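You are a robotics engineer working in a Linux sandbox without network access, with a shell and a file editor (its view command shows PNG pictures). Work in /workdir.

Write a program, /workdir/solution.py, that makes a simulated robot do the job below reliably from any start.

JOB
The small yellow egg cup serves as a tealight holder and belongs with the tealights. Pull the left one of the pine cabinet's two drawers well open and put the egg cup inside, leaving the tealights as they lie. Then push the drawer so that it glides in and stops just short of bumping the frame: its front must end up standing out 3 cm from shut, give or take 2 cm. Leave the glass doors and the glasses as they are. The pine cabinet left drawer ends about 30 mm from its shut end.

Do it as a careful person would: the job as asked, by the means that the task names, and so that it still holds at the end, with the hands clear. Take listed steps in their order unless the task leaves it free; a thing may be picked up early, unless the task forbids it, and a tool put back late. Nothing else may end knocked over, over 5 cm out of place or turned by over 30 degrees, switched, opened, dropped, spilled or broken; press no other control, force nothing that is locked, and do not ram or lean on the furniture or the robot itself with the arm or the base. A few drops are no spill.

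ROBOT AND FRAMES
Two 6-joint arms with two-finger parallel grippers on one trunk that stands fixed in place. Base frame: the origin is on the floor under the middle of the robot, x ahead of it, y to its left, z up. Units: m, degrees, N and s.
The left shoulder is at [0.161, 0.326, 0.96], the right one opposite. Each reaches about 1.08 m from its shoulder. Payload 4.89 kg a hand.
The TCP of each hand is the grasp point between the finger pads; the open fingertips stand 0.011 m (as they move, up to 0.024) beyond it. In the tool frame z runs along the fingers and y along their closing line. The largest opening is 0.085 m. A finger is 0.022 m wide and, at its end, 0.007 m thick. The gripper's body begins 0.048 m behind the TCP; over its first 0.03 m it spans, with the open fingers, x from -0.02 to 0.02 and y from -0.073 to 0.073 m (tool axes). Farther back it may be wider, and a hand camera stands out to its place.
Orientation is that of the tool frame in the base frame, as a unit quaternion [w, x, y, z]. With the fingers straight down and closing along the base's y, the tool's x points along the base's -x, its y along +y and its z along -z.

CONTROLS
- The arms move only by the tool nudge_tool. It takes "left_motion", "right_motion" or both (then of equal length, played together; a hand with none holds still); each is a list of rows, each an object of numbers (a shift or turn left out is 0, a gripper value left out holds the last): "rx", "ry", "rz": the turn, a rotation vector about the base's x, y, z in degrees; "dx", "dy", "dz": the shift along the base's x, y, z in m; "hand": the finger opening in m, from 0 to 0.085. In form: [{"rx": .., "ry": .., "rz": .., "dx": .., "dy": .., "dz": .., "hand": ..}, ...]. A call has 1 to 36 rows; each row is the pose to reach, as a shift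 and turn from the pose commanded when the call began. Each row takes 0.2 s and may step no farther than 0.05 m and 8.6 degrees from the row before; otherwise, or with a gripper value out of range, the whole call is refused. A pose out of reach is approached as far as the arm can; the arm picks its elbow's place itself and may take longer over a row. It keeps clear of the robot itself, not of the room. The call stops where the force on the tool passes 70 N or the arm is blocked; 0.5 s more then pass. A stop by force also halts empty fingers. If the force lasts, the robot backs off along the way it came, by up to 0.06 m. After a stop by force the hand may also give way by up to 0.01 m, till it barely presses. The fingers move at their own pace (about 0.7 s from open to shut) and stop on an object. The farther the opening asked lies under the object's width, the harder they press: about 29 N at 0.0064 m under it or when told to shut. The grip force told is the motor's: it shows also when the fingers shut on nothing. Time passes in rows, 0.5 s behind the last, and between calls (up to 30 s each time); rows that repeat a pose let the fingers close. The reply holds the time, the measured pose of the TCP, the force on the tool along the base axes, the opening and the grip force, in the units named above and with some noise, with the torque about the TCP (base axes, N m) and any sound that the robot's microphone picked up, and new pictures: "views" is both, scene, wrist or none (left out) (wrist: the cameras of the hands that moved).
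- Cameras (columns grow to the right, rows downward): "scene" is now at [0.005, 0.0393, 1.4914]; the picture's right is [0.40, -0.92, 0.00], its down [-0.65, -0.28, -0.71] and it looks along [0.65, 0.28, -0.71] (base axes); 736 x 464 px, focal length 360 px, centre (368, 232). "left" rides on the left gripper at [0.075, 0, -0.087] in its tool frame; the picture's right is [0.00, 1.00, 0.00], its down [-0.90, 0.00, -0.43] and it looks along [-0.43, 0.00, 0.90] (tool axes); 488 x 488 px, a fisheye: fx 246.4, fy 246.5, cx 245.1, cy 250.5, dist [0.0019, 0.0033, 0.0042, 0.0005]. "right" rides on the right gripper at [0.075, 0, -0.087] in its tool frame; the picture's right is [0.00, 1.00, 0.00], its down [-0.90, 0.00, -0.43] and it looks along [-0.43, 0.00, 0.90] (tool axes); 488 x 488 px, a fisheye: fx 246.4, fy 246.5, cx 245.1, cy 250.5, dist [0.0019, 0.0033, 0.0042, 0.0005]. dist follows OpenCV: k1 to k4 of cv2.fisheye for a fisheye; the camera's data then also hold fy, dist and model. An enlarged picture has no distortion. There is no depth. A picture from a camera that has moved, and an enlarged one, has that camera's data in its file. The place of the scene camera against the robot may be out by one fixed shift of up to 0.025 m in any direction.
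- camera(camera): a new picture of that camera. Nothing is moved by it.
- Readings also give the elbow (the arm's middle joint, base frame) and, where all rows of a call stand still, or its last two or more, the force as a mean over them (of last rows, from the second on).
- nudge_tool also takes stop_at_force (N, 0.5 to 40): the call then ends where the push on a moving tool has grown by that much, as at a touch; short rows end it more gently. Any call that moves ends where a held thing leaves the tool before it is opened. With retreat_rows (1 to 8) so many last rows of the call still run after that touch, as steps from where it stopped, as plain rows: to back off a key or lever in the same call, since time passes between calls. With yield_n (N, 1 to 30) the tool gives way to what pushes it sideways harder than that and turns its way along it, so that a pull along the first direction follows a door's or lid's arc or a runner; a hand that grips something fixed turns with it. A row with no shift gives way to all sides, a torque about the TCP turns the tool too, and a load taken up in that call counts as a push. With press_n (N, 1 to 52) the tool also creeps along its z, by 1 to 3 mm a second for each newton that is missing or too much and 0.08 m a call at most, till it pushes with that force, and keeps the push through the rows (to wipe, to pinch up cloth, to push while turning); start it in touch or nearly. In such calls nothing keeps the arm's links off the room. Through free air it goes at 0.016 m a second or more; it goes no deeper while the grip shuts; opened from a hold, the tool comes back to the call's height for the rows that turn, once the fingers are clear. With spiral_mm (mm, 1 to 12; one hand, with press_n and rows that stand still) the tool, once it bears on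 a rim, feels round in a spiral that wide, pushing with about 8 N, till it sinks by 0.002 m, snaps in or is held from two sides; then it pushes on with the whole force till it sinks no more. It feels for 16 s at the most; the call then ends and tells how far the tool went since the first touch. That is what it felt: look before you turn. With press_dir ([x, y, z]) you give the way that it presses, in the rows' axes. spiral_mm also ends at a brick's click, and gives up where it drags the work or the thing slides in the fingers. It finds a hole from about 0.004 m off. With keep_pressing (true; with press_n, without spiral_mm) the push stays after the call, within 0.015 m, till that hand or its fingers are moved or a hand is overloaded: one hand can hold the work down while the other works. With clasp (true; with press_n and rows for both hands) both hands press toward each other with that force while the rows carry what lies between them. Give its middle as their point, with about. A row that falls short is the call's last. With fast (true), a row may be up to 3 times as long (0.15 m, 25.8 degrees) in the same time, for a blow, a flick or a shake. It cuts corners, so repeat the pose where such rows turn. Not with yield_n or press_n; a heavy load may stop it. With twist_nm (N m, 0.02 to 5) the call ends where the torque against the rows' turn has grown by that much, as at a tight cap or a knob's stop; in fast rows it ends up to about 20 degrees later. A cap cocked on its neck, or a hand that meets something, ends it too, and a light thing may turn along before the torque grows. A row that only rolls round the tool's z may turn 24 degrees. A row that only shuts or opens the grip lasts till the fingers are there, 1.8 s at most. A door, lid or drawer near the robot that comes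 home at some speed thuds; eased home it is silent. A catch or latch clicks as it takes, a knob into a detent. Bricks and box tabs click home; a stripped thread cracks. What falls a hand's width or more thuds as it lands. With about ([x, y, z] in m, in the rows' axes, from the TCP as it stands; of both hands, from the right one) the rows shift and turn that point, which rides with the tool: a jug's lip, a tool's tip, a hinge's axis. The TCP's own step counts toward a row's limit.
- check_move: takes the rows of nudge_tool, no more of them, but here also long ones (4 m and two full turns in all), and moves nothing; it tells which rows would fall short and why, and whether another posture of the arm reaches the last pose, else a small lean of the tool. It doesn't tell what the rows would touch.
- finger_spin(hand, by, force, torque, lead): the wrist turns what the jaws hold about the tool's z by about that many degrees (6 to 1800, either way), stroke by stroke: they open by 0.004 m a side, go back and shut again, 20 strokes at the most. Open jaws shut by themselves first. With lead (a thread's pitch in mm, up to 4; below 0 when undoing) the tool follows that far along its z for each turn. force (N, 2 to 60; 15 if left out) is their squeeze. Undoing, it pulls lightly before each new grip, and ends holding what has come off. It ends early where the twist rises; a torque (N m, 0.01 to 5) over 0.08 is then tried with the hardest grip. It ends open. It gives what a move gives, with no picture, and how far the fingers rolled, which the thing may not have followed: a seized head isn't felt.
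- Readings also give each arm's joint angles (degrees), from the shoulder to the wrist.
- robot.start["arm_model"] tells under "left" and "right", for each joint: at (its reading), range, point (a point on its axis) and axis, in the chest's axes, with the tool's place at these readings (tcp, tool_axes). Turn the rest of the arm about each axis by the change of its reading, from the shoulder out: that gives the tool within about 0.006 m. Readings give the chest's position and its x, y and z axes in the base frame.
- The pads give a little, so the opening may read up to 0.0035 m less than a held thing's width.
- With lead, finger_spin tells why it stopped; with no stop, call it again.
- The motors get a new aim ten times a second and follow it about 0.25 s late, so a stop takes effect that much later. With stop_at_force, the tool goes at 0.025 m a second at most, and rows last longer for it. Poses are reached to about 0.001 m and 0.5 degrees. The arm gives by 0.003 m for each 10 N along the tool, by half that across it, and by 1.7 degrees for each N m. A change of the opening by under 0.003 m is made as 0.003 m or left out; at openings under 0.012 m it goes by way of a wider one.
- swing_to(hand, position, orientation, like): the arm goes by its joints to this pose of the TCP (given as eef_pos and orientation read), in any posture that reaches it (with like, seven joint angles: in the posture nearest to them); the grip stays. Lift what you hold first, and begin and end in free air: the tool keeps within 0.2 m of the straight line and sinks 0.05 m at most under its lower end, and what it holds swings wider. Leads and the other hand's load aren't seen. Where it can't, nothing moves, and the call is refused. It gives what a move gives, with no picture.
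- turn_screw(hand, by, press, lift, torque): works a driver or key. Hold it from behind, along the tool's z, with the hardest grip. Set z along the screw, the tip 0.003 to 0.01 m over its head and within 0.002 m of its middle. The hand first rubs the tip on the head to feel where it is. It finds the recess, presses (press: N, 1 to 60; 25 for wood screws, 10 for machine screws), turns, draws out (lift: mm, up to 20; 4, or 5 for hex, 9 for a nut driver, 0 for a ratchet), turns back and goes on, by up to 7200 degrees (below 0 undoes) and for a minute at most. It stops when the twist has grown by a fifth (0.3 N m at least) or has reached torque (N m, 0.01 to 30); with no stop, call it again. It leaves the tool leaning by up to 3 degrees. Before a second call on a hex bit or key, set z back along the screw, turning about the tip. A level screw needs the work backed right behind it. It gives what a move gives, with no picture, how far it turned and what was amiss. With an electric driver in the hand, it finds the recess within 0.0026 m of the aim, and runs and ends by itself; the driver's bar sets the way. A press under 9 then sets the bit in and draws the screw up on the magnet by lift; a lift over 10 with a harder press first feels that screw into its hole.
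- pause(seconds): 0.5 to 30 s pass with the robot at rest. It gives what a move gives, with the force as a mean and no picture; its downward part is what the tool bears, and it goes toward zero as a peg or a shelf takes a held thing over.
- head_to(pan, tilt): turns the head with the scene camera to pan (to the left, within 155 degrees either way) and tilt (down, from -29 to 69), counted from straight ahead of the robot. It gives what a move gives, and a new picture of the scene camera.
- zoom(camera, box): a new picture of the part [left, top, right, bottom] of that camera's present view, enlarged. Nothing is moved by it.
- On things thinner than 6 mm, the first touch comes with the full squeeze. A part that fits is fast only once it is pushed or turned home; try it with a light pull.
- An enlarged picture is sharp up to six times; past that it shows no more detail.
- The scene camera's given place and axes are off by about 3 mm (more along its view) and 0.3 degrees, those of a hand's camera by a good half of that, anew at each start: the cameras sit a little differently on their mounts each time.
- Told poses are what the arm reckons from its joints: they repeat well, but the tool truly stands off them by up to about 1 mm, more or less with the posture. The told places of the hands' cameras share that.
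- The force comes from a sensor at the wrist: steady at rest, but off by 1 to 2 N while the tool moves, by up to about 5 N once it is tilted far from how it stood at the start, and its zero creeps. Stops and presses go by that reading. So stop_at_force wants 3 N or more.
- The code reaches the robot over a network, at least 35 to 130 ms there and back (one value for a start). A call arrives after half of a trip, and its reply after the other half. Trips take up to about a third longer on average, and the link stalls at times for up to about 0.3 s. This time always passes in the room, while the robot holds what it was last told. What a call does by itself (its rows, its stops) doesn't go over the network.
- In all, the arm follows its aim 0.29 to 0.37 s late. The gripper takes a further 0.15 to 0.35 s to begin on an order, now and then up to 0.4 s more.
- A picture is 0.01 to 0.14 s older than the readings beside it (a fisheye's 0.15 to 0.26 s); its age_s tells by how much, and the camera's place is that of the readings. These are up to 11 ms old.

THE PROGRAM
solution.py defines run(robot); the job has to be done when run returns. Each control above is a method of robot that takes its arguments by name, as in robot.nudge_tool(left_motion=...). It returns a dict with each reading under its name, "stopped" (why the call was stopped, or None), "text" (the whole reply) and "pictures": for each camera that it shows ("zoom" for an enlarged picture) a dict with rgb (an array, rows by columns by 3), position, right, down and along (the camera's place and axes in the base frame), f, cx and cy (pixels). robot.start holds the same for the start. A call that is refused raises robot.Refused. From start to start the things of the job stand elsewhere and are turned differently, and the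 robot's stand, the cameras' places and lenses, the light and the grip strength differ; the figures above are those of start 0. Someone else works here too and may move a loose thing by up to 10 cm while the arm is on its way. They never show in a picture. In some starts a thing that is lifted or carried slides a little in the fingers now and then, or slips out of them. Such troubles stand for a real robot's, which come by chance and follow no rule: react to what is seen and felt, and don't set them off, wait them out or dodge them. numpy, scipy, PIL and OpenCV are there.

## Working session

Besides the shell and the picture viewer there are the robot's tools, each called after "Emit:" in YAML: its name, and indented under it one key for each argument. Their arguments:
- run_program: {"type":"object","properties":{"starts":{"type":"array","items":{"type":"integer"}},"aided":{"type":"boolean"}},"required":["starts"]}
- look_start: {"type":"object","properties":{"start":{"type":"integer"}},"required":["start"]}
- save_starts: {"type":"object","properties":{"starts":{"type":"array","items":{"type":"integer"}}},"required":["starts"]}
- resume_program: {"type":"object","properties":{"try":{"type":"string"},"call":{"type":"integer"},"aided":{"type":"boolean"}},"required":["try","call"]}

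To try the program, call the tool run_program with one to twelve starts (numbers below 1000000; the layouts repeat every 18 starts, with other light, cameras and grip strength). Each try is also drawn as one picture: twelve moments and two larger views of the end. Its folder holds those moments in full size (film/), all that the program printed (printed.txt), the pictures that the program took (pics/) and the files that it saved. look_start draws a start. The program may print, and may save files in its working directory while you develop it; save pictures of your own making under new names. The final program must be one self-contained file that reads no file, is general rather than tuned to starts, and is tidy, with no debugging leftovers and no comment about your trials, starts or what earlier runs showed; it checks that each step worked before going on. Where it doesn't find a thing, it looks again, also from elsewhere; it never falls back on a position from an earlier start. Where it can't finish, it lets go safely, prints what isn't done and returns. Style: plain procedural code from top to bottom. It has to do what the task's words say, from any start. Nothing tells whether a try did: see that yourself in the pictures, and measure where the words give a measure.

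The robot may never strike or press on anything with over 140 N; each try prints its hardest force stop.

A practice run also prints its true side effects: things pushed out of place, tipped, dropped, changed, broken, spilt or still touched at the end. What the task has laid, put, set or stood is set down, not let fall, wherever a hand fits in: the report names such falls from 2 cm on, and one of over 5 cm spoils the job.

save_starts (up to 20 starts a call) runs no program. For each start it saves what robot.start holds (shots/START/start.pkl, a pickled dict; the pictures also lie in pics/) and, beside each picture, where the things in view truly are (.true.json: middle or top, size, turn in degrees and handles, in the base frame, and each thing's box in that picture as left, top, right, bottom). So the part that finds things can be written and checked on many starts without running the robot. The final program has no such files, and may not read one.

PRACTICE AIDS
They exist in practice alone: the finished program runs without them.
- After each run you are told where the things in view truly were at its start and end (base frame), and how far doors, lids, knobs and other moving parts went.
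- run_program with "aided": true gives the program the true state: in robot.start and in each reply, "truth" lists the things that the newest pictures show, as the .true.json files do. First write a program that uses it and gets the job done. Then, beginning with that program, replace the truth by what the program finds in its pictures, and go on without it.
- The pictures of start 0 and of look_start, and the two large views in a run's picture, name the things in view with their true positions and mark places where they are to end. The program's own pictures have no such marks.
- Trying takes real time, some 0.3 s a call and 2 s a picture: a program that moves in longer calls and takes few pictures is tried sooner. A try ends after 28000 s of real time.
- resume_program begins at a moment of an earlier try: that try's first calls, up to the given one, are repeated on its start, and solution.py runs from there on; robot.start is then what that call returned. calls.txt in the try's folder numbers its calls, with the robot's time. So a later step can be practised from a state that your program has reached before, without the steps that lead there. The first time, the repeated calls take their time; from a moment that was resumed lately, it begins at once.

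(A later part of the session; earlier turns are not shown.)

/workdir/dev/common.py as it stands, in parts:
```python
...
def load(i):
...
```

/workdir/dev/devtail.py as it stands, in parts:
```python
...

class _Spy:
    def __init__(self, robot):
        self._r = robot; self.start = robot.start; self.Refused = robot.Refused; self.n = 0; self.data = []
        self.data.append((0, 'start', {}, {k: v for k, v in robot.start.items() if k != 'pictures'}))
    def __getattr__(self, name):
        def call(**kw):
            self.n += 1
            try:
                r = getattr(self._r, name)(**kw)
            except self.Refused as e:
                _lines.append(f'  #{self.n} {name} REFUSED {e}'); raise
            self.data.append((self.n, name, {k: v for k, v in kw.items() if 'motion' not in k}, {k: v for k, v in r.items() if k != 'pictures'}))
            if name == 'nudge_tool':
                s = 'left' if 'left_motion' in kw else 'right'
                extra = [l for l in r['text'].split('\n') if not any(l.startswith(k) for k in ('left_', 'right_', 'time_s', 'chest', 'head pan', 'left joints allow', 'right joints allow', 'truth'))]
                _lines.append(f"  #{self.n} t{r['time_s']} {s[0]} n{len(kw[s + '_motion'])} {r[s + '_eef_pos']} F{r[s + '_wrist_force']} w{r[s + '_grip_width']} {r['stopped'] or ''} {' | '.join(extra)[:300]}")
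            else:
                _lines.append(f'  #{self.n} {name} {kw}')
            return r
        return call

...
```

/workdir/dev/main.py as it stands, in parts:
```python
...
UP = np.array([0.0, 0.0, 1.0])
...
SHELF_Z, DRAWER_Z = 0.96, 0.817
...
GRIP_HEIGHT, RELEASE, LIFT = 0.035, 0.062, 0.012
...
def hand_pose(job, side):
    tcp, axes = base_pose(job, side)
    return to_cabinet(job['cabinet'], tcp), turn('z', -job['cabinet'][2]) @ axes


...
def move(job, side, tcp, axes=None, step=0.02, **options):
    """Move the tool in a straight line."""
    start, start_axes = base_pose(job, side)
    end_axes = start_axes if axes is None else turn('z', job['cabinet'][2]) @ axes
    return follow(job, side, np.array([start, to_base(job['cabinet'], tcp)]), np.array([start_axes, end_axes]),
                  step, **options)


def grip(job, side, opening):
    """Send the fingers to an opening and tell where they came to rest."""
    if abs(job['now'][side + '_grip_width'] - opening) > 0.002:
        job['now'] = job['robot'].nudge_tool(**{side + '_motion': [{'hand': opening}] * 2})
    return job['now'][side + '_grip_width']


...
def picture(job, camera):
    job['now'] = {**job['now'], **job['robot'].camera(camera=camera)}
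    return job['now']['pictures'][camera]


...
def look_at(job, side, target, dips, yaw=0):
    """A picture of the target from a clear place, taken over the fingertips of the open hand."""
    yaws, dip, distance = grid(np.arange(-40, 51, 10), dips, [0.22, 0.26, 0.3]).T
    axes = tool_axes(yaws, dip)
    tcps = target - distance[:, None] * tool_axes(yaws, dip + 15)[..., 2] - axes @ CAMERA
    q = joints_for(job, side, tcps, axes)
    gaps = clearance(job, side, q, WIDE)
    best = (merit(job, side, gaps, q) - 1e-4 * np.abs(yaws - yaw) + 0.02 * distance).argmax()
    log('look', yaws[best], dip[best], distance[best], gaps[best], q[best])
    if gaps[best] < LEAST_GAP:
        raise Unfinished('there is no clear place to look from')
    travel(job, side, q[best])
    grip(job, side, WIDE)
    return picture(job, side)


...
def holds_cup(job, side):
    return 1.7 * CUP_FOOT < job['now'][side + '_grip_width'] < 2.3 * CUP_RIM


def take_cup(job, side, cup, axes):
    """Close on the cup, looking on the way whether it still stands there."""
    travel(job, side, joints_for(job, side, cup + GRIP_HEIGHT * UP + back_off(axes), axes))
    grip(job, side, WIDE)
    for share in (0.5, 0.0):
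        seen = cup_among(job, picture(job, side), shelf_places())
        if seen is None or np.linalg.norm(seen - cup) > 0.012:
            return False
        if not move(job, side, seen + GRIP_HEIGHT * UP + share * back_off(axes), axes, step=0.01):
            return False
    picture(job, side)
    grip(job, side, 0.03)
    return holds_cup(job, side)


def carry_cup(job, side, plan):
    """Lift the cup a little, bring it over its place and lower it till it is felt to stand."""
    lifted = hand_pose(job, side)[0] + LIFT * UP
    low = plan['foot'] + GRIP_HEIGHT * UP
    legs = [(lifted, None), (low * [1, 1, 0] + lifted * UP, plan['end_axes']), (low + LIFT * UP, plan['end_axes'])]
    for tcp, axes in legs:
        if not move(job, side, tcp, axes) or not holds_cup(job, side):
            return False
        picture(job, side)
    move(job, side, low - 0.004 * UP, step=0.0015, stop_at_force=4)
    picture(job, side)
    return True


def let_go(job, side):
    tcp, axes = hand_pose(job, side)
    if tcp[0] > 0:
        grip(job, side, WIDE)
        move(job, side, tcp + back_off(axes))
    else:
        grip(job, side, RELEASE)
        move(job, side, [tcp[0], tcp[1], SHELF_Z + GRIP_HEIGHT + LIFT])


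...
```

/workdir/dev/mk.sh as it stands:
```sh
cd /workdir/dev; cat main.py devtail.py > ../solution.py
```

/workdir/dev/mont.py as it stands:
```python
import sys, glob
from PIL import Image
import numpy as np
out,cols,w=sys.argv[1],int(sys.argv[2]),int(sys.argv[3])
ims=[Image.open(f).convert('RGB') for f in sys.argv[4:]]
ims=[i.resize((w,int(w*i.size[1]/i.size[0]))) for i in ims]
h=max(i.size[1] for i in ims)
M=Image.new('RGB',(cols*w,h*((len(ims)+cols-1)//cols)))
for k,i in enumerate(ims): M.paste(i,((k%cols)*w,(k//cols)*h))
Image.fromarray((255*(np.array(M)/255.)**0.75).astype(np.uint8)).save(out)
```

View /workdir/runs/008_start0/film.png

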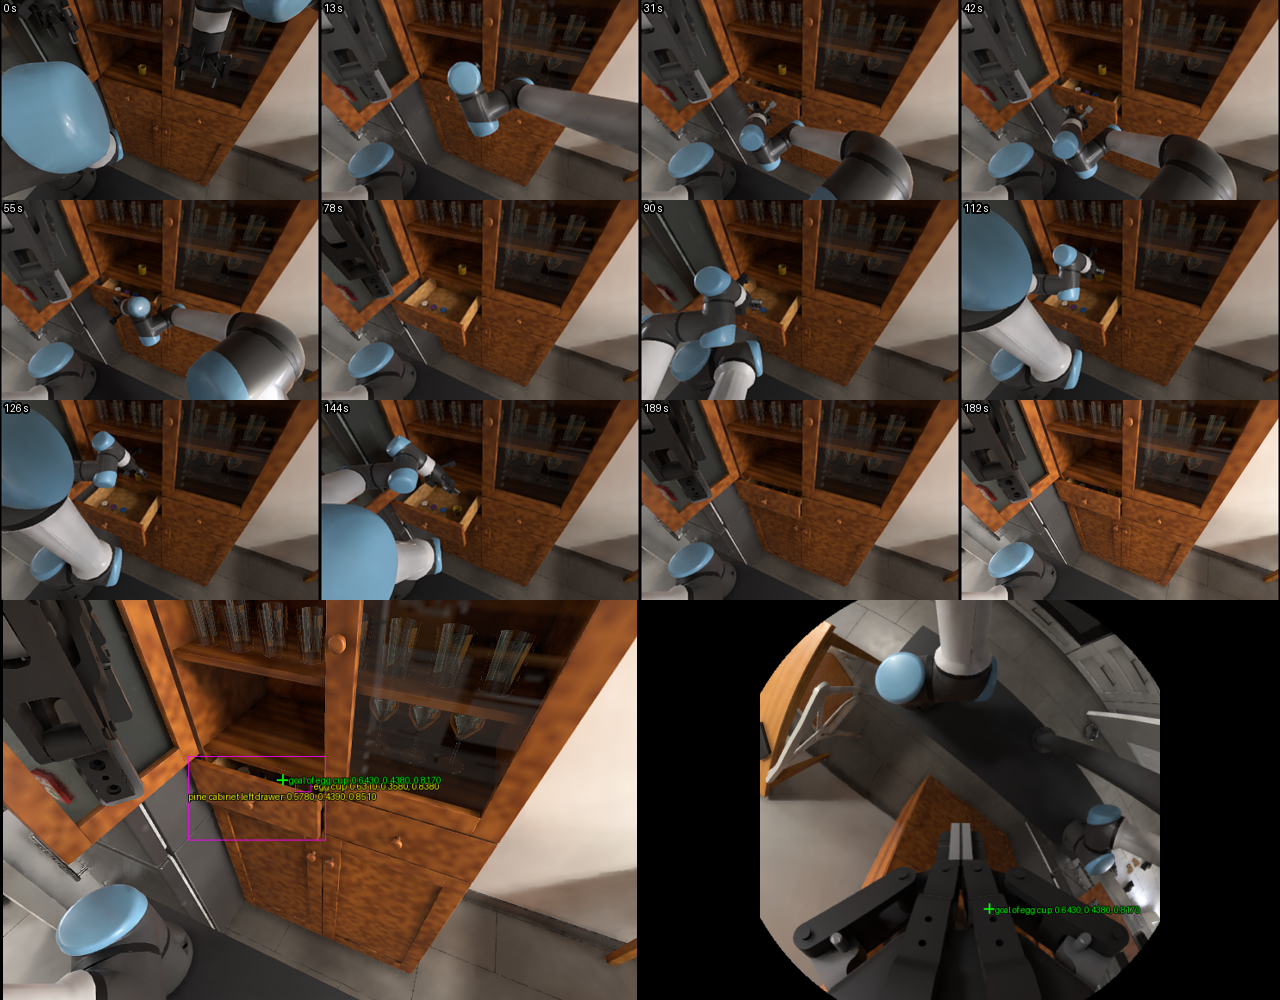

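```bash
cd /workdir; grep -v tealight runs/008_start0/log.txt | cut -c1-130; cp dev/main.py dev/main_v1.py
```

```text
cabinet [0.5084 0.4386 0.195] 4.598
pull right [0.766 0.4545 -0.4545] [0.6428 -0.5417 0.5417] 0.041 0.0168
  #1 t6.3 l n19 [0.0998, 0.2116, 1.3629] F[0.8, -0.1, -0.6] w0.0851  
  #2 t8.1 r n2 [0.3814, 0.0702, 1.1907] F[0.1, -0.2, 0.2] w0.0503  
  #3 t13.3 r n21 [0.4455, 0.288, 1.0906] F[0.1, -0.9, 2.3] w0.0503  
  #4 t18.3 r n21 [0.4402, 0.4106, 0.8955] F[-0.2, -0.3, 1.9] w0.05  
  #5 camera {'camera': 'right'}
cabinet [0.5099 0.4386 0]
  #6 t19.8 r n2 [0.4409, 0.411, 0.8965] F[0.1, -0.3, 1.6] w0.0503  
  #7 t22.9 r n9 [0.4792, 0.4335, 0.8718] F[0.2, -0.8, 1.6] w0.05  
  #8 t24.6 r n2 [0.4792, 0.4334, 0.8729] F[0.1, -0.5, 2.2] w0.0276  
  #9 t27.1 r n5 [0.4398, 0.4334, 0.8729] F[3.5, -0.3, 1.1] w0.0276  
  #10 t28.8 r n2 [0.4383, 0.4329, 0.8726] F[0.5, -0.3, 1.8] w0.05  
  #11 t30.5 r n5 [0.4004, 0.4105, 0.8952] F[0.5, -0.1, 1.5] w0.05  
  #12 camera {'camera': 'right'}
out 0.0394
pull right [0.766 0.4545 -0.4545] [0.6428 -0.5417 0.5417] 0.07252 0.0168
  #13 t34.1 r n9 [0.4395, 0.4336, 0.8727] F[-0.7, 0.0, 1.8] w0.05  
  #14 t35.9 r n2 [0.4395, 0.4336, 0.8728] F[-1.1, 0.1, 2.1] w0.0276  
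  #15 t38.0 r n4 [0.4082, 0.4337, 0.8728] F[3.6, 1.2, 2.4] w0.0276  
  #16 t39.7 r n2 [0.4069, 0.4343, 0.873] F[0.2, -0.1, 1.6] w0.05  
  #17 t41.5 r n5 [0.3681, 0.4113, 0.8955] F[0.9, -0.2, 1.9] w0.05  
  #18 camera {'camera': 'right'}
out 0.0707
pull right [0.342 0.6645 -0.6645] [-0.9397 0.2418 -0.2418] 0.205 0.0168
  #19 t47.3 r n21 [0.3719, 0.4355, 0.9554] F[0.5, -0.8, 1.8] w0.05  
  #20 t52.2 r n21 [0.3957, 0.398, 0.9079] F[0.4, 0.1, 1.6] w0.05  
  #21 t55.2 r n9 [0.4143, 0.4313, 0.8757] F[0.3, -0.8, 2.2] w0.05  
  #22 t57.0 r n2 [0.4141, 0.4313, 0.8753] F[-0.2, -2.7, 2.1] w0.0276  
  #23 t63.3 r n12 [0.2812, 0.4313, 0.8754] F[4.0, -1.4, 2.1] w0.0276  
  #24 t64.8 r n2 [0.2797, 0.4318, 0.8756] F[0.9, -0.2, 1.6] w0.05  
  #25 t66.6 r n5 [0.2626, 0.3982, 0.9087] F[0.2, -0.2, 1.8] w0.05  
  #26 camera {'camera': 'right'}
out 0.2036
  #27 t71.4 r n18 [0.3216, 0.1407, 1.2386] F[-0.4, 0.0, 0.8] w0.05  
  #28 t75.8 r n18 [0.1, -0.2118, 1.3625] F[0.4, -0.7, 0.3] w0.05  
  #29 t77.5 l n2 [0.0998, 0.2116, 1.3629] F[0.4, 0.0, 0.3] w0.0503  
look 20 60 0.3 0.03075 [-30.91 -64.87 152.9 117.5 84.57 170.5]
  #30 t83.9 l n27 [0.251, 0.2575, 1.1971] F[-0.2, 0.0, 0.4] w0.0503  
  #31 t90.1 l n27 [0.3237, 0.3949, 0.994] F[0.1, -0.6, 0.0] w0.0503  
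  #32 t91.8 l n2 [0.3235, 0.3948, 0.9942] F[0.1, -0.5, 0.2] w0.0851  
  #33 camera {'camera': 'left'}
rest 0.02324
look 0 35 0.3 0.04279 [-40.71 -33.97 149.4 162.8 57.71 153.7]
  #34 t94.9 l n10 [0.4849, 0.4387, 1.0785] F[0.0, 0.7, -0.7] w0.0851  
  #35 camera {'camera': 'left'}
cup [0.1192 -0.0336 0.96] 0.20847958
carry 0 55 [-0.0436 -0.07 0.817] -30 gaps 0.002684 0.02969 0.02969 -0.004082
carry 0 45 [0.06 -0.04 0.96] 0 gaps 0.03313 0.03 0.03 0.03207
  #36 t99.2 l n6 [0.5596, 0.4052, 1.0148] F[-0.1, 0.9, -0.1] w0.0851  
  #37 camera {'camera': 'left'}
cup [0.1202 -0.0328 0.96] 0.24288419
  #38 t101.6 l n7 [0.595, 0.4059, 1.0055] F[-0.5, 0.6, 0.4] w0.0851  
  #39 camera {'camera': 'left'}
cup [0.1204 -0.0322 0.96] 0.22196624
  #40 t103.9 l n7 [0.63, 0.406, 0.9947] F[-0.1, 0.4, -0.4] w0.0851  
  #41 camera {'camera': 'left'}
  #42 t106.0 l n2 [0.6298, 0.4062, 0.9949] F[-0.1, 0.8, 0.4] w0.042  
  #43 t107.1 l n2 [0.6296, 0.4061, 1.007] F[-0.4, 0.7, -0.8] w0.042  
  #44 camera {'camera': 'left'}
  #45 t109.1 l n6 [0.5699, 0.3984, 1.0062] F[0.2, 0.6, -0.1] w0.0424  
  #46 camera {'camera': 'left'}
  #47 t110.4 l n2 [0.5699, 0.3985, 1.007] F[0.2, 0.3, -0.8] w0.0424  
  #48 camera {'camera': 'left'}
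  #49 t112.4 l n18 [0.5705, 0.3987, 1.0065] F[0.1, 0.9, 0.2] w0.0424 stopped in row 6 (left hand): the force on the tool changed b
  #50 camera {'camera': 'left'}
  #51 t114.5 l n2 [0.5704, 0.3986, 1.0064] F[0.1, 0.5, -0.9] w0.0851  
  #52 t116.6 l n7 [0.5005, 0.3986, 1.0263] F[0.1, 0.1, 0.1] w0.0851  
look 0 35 0.3 0.04279 [-40.71 -33.97 149.4 162.8 57.71 153.7]
  #53 t118.3 l n4 [0.4852, 0.4383, 1.0789] F[-0.3, 0.6, -1.0] w0.0851  
  #54 camera {'camera': 'left'}
cup [0.0628 -0.0444 0.96] 0.20476273
carry -15 55 [-0.0536 -0.08 0.817] -45 gaps 0.03742 0.03 0.03 0.03123
  #55 t121.6 l n7 [0.5049, 0.4131, 1.0151] F[0.2, 1.1, -0.1] w0.0851  
  #56 camera {'camera': 'left'}
cup [0.0638 -0.0442 0.96] 0.21234888
  #57 t123.9 l n7 [0.5401, 0.4029, 1.0044] F[-1.3, 0.7, -0.4] w0.0851  
  #58 camera {'camera': 'left'}
cup [0.0628 -0.044 0.96] 0.22040898
  #59 t126.2 l n7 [0.5728, 0.3948, 0.9957] F[-1.1, 1.7, -0.1] w0.0851  
  #60 camera {'camera': 'left'}
  #61 t128.3 l n2 [0.5727, 0.3948, 0.9959] F[-0.8, 1.1, 0.6] w0.0448  
  #62 t129.4 l n2 [0.573, 0.395, 1.007] F[-0.4, 0.9, -1.2] w0.0448  
  #63 camera {'camera': 'left'}
  #64 t132.5 l n11 [0.4564, 0.3584, 1.0079] F[-0.3, 1.1, -0.9] w0.0448  
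  #65 camera {'camera': 'left'}
  #66 t135.7 l n12 [0.4556, 0.3583, 0.8645] F[-0.2, 0.6, 0.3] w0.0448  
  #67 camera {'camera': 'left'}
  #68 t139.3 l n18 [0.4562, 0.3589, 0.8532] F[-0.1, 0.8, 0.5] w0.0448 stopped in row 14 (left hand): the force on the tool changed
  #69 camera {'camera': 'left'}
  #70 t140.9 l n2 [0.4562, 0.3588, 0.8532] F[0.0, 0.8, 0.1] w0.0623  
  #71 t144.5 l n13 [0.4561, 0.359, 1.0072] F[-0.7, 1.0, -0.9] w0.0623  
look 20 60 0.3 0.03075 [-30.91 -64.87 152.9 117.5 84.57 170.5]
  #72 t148.6 l n16 [0.3232, 0.3946, 0.9937] F[-0.5, 0.0, -0.4] w0.0623  
  #73 t150.1 l n2 [0.3234, 0.3944, 0.9937] F[0.3, 0.2, 0.0] w0.0851  
  #74 camera {'camera': 'left'}
cup [-0.0526 -0.086 0.817] 0.09565049
push right [0.6428 0.1983 -0.7399] [-0.0239 -0.1348 0.9178] 0.02035
  #75 t157.2 l n27 [0.2523, 0.2571, 1.1969] F[-0.2, 0.0, 0.0] w0.0851  
  #76 t163.4 l n27 [0.1003, 0.212, 1.363] F[1.0, -0.4, 0.1] w0.0851  
  #77 t165.1 r n2 [0.0999, -0.2111, 1.3626] F[0.5, -0.8, 0.7] w0.0  
  #78 t172.8 r n33 [0.2527, 0.3037, 0.9177] F[0.3, -0.2, 1.4] w0.0  
  #79 t174.3 r n4 [0.2792, 0.3036, 0.9183] F[-0.2, -0.5, 1.5] w0.0  
  #80 t178.1 r n15 [0.4557, 0.3043, 0.9178] F[-3.0, 0.0, 1.2] w0.0  
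  #81 t181.1 r n11 [0.3357, 0.303, 0.9169] F[0.5, -0.2, 1.3] w0.0  
  #82 camera {'camera': 'right'}
  #83 t188.5 r n32 [0.1006, -0.2112, 1.3639] F[0.6, -0.4, 0.3] w0.0  
  #84 camera {'camera': 'scene'}
```

```bash
cd /workdir; ls runs/008_start0/pics/*.png | xargs -n1 basename | tr '\n' ' '; grep -v tealight runs/008_start1/log.txt | cut -c1-110 | sed -n 20,90p; python3 - <<'E'
import pickle
d=pickle.load(open('/workdir/runs/008_start0/data.pkl','rb'))
for n,name,kw,r in d[40:72]:
    for t in r.get('truth',[]) or []:
        if 'egg' in t['name'] and name=='camera': print(n,t['centre'],t['tilt'],r['left_eef_pos'],r['left_grasp_force'])
print(d[49][3]['text'][:600])
E
```

```text
000_left.png 000_right.png 000_scene.png 007_right.png 017_right.png 025_right.png 036_right.png 047_left.png 049_left.png 052_left.png 054_left.png 056_left.png 060_left.png 062_left.png 064_left.png 067_left.png 071_left.png 074_left.png 076_left.png 079_left.png 082_left.png 084_left.png 087_left.png 089_left.png 095_left.png 105_right.png 108_scene.png   #15 camera {'camera': 'left'}
rest 0.01965
look 0 35 0.3 0.0283 [18.18 27.35 93.15 172.4 68.4 163.9]
  #16 t43.6 l n9 [0.724, -0.0325, 1.0782] F[-2.1, 1.7, -0.3] w0.0851  
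  #17 camera {'camera': 'left'}
cup [0.1224 -0.0044 0.96] 0.19782789
carry 0 55 [-0.0436 -0.07 0.817] -30 gaps 0.0002991 0.03 0.03 -0.006888
carry 5 40 [0.06 -0.04 0.96] 0 gaps 0.03502 0.03 0.03 0.03414
  #18 t47.6 l n5 [0.7708, -0.0956, 1.0152] F[-2.1, 1.3, 0.2] w0.0851  
  #19 camera {'camera': 'left'}
cup [0.1226 -0.0048 0.96] 0.24925682
  #20 t49.9 l n7 [0.7982, -0.1167, 1.0048] F[-2.2, 1.2, 0.0] w0.0851  
  #21 camera {'camera': 'left'}
cup [0.1228 -0.0048 0.96] 0.21443105
  #22 t52.2 l n7 [0.8246, -0.1404, 0.9952] F[-2.2, 1.0, 0.2] w0.0851  
  #23 camera {'camera': 'left'}
  #24 t54.4 l n2 [0.8247, -0.1401, 0.9956] F[-2.2, 1.3, 0.7] w0.0445  
  #25 t55.5 l n2 [0.8245, -0.1403, 1.0068] F[-1.6, 1.5, -0.4] w0.0445  
  #26 camera {'camera': 'left'}
  #27 t57.7 l n7 [0.7555, -0.1205, 1.0085] F[-2.0, 1.0, -0.4] w0.0445  
  #28 camera {'camera': 'left'}
  #29 t58.9 l n2 [0.7554, -0.1209, 1.0063] F[-2.1, 1.2, -0.1] w0.0445  
  #30 camera {'camera': 'left'}
  #31 t62.6 l n17 [0.7556, -0.1207, 0.9957] F[-1.8, 1.0, 1.1] w0.0445 stopped in row 15 (left hand): the force
  #32 camera {'camera': 'left'}
  #33 t64.4 l n2 [0.7556, -0.1207, 0.9956] F[-1.7, 1.2, 0.3] w0.0851  
  #34 t66.5 l n7 [0.7055, -0.0715, 1.0156] F[-1.7, 1.2, 0.1] w0.0851  
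look 0 35 0.3 0.0283 [18.18 27.35 93.15 172.4 68.4 163.9]
  #35 t68.1 l n4 [0.7237, -0.0322, 1.0787] F[-2.4, 1.3, -0.2] w0.0851  
  #36 camera {'camera': 'left'}
cup [0.059 -0.0412 0.96] 0.1970097
carry -10 55 [-0.0436 -0.07 0.817] -30 gaps 0.03618 0.03 0.03 0.03115
  #37 t71.2 l n6 [0.7134, -0.0638, 1.0148] F[-1.3, 0.3, -0.1] w0.0851  
  #38 camera {'camera': 'left'}
cup [0.0602 -0.042 0.96] 0.21392213
  #39 t73.6 l n7 [0.734, -0.0942, 1.0056] F[-1.4, 0.6, 0.2] w0.0851  
  #40 camera {'camera': 'left'}
cup [0.0564 -0.042 0.96] 0.23159654
  #41 t75.7 l n6 [0.7511, -0.1198, 0.9939] F[-1.6, 0.9, 0.2] w0.0851  
  #42 camera {'camera': 'left'}
  #43 t77.7 l n2 [0.7511, -0.1197, 0.9944] F[-1.4, 0.6, 0.8] w0.0451  
  #44 t78.8 l n2 [0.7513, -0.1198, 1.0065] F[-1.2, 0.3, -0.9] w0.0451  
  #45 camera {'camera': 'left'}
  #46 t81.4 l n9 [0.661, -0.0689, 1.0058] F[-0.8, 0.1, -0.4] w0.0451  
  #47 camera {'camera': 'left'}
  #48 t84.7 l n12 [0.6609, -0.0693, 0.8642] F[-1.2, 0.8, -0.1] w0.0451  
  #49 camera {'camera': 'left'}
  #50 t88.7 l n18 [0.661, -0.0688, 0.8519] F[-0.7, 0.4, 1.1] w0.0451 stopped in row 17 (left hand): the force 
  #51 camera {'camera': 'left'}
  #52 t90.5 l n2 [0.661, -0.0688, 0.8519] F[-0.9, 0.5, 0.3] w0.0627  
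  #53 t93.8 l n13 [0.6607, -0.0687, 1.007] F[-1.4, -0.2, 0.0] w0.0627  
look 0 65 0.3 0.0393 [16.43 13.67 105.3 141.2 78.38 153.8]
  #54 t96.3 l n8 [0.609, 0.0682, 1.0016] F[-0.8, -0.3, 0.1] w0.0627  
  #55 t97.8 l n2 [0.609, 0.068, 1.0018] F[-0.9, -0.3, -0.2] w0.0851  
  #56 camera {'camera': 'left'}
cup [-0.0416 -0.0736 0.817] 0.07053422
push left [0.9397 0.0885 -0.3304] [-0.0263 -0.0821 0.9079] 0.02041
  #57 t100.6 l n2 [0.609, 0.068, 1.0018] F[-1.2, -0.1, 0.0] w0.0  
  #58 t106.7 l n24 [0.4987, 0.0753, 0.908] F[-2.3, 2.1, -0.1] w0.0  
  #59 t108.2 l n4 [0.5183, 0.0563, 0.9078] F[-2.3, 2.3, 0.0] w0.0  
  #60 t111.9 l n15 [0.6429, -0.0681, 0.9079] F[-4.4, 3.7, 1.6] w0.0  
  #61 t114.8 l n11 [0.5584, 0.0157, 0.9081] F[-2.0, 2.2, 0.2] w0.0  
  #62 camera {'camera': 'left'}
  #63 t120.1 l n21 [0.4958, -0.039, 1.1584] F[-1.1, 0.3, -0.7] w0.0  
  #64 t125.0 l n21 [0.1, 0.2114, 1.3636] F[0.0, -0.3, 0.0] w0.0  
  #65 camera {'camera': 'scene'}Traceback (most recent call last):
  File "<stdin>", line 5, in <module>
KeyError: 'left_eef_pos'
```

```bash
cd /workdir; python3 dev/mont.py /tmp/m.png 4 400 runs/008_start0/pics/{056,060,062,067,079,082,089,095}_left.png; python3 - <<'E'
import pickle
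d=pickle.load(open('/workdir/runs/008_start0/data.pkl','rb'))
for n,name,kw,r in d[40:72]:
    for t in r.get('truth',[]) or []:
        if 'egg' in t['name'] and name!='camera': print(n,t['centre'],t['tilt'],r['left_eef_pos'],r['left_grasp_force'])
print(d[49][3]['text'][:900]); print(d[41][3].keys())
E
```

```text
40 [0.63, 0.408, 0.981] 0 [0.63, 0.406, 0.9947] 0.1
42 [0.63, 0.406, 0.981] 0 [0.6298, 0.4062, 0.9949] 29.2
43 [0.63, 0.406, 0.993] 0 [0.6296, 0.4061, 1.007] 29.0
45 [0.574, 0.398, 0.981] 0 [0.5699, 0.3984, 1.0062] 28.5
47 [0.574, 0.398, 0.982] 1 [0.5699, 0.3985, 1.007] 28.8
49 [0.575, 0.399, 0.981] 1 [0.5705, 0.3987, 1.0065] 28.9
51 [0.575, 0.398, 0.981] 0 [0.5704, 0.3986, 1.0064] 0.1
52 [0.575, 0.398, 0.981] 0 [0.5005, 0.3986, 1.0263] 0.0
53 [0.575, 0.398, 0.981] 0 [0.4852, 0.4383, 1.0789] 0.1
55 [0.575, 0.398, 0.981] 0 [0.5049, 0.4131, 1.0151] 0.2
57 [0.575, 0.398, 0.981] 0 [0.5401, 0.4029, 1.0044] 0.0
59 [0.575, 0.398, 0.981] 0 [0.5728, 0.3948, 0.9957] 0.1
61 [0.574, 0.394, 0.981] 0 [0.5727, 0.3948, 0.9959] 28.6
62 [0.574, 0.394, 0.992] 0 [0.573, 0.395, 1.007] 28.9
64 [0.457, 0.357, 0.993] 0 [0.4564, 0.3584, 1.0079] 28.2
66 [0.457, 0.358, 0.849] 1 [0.4556, 0.3583, 0.8645] 29.1
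68 [0.457, 0.358, 0.838] 0 [0.4562, 0.3589, 0.8532] 29.0
70 [0.457, 0.358, 0.838] 0 [0.4562, 0.3588, 0.8532] 0.1
71 [0.457, 0.358, 0.838] 0 [0.4561, 0.359, 1.0072] 0.0
time_s: 112.4
left_eef_pos: [0.5705, 0.3987, 1.0065]
left_orientation: [0.001, 0.923, 0.001, 0.385]
left_wrist_force: [0.1, 0.9, 0.2]
left_wrist_torque: [-0.03, -0.17, -0.03]
left_grip_width: 0.0424
left_grasp_force: 28.9
left_joint angles: [-19.7, -5.4, 0.0, 140.0, 178.1, 76.1, 166.0]
left_elbow: [0.0248, 0.4, 1.3831]
right_eef_pos: [0.0999, -0.2112, 1.3626]
right_orientation: [0.0, -0.343, 0.939, 0.002]
right_wrist_force: [0.1, -1.5, 0.8]
right_wrist_torque: [0.19, 0.05, -0.01]
right_grip_width: 0.05
right_grasp_force: 0.2
right_joint angles: [39.8, -30.2, 0.0, 75.2, 45.2, 89.8, -0.4]
right_elbow: [-0.1092, -0.5512, 1.327]
left joints allow a turn about the tool's z of: [340.0, -10.0]
chest position: [-0.0001, 0.0, 0.96]
chest axes: [[1.0, 0.0, 0.0], [0.0, 1.0, 0.0], [0.0, 0.0, 1.0]]
head pan, tilt: [23.4, 45.0]
stopped in row 6 (left hand): the force on the tool changed by as much as 
dict_keys(['stopped', 'text', 'taken', 'truth'])
```

View /tmp/m.png

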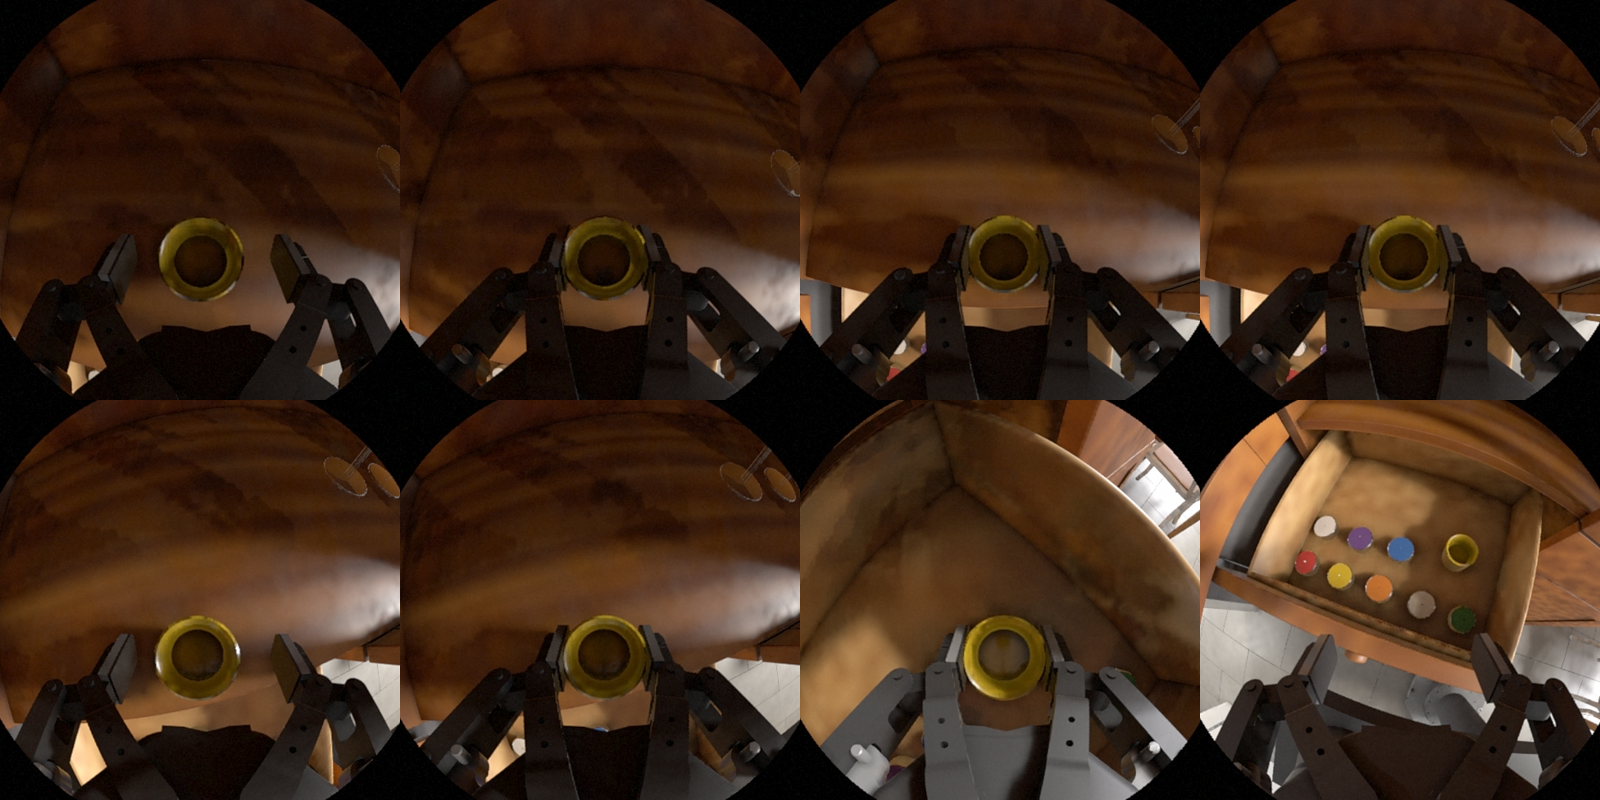

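```bash
cd /workdir; python3 - <<'E'
s=open('dev/main.py').read()
a=s.index('def carry_cup('); b=s.index('def let_go(')
s=s[:a]+'''def carry_cup(job, side, plan):
    """Lift the cup a little, bring it over its place and lower it till it is felt to stand."""
    lifted = hand_pose(job, side)[0] + LIFT * UP
    low = plan['foot'] + GRIP_HEIGHT * UP
    legs = [(lifted, None), (low * [1, 1, 0] + lifted * UP, plan['end_axes'])]
    if plan['foot'][2] == DRAWER_Z:
        legs.append((low + 0.03 * UP, None))
    for tcp, axes in legs:
        if not move(job, side, tcp, axes) or not holds_cup(job, side):
            return False
    move(job, side, low - 0.004 * UP, step=0.003, stop_at_force=4)
    return holds_cup(job, side)


'''+s[b:]
s=s.replace('''    picture(job, side)
    grip(job, side, 0.03)''','''    grip(job, side, 0.03)''')
s=s.replace('''        let_go(job, side)
        if carried''','''        let_go(job, side)
        picture(job, side)
        if carried''')
open('dev/main.py','w').write(s)
t=open('dev/devtail.py').read()
t=t.replace('''{r['stopped'] or ''} {' | '.join(extra)[:300]}")''','''{(r['stopped'] or '')[:130]} {' | '.join(e for e in extra if not e.startswith('stopped'))[:200]} {_egg(r)}")''')
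t=t.replace('class _Spy:','''def _egg(r):
    return ' '.join(f"cup{t['centre']}/{t['tilt']}" for t in (r.get('truth') or []) if 'egg' in t['name'])

class _Spy:''')
open('dev/devtail.py','w').write(t)
E
sh dev/mk.sh
```

```text
(no output)
```

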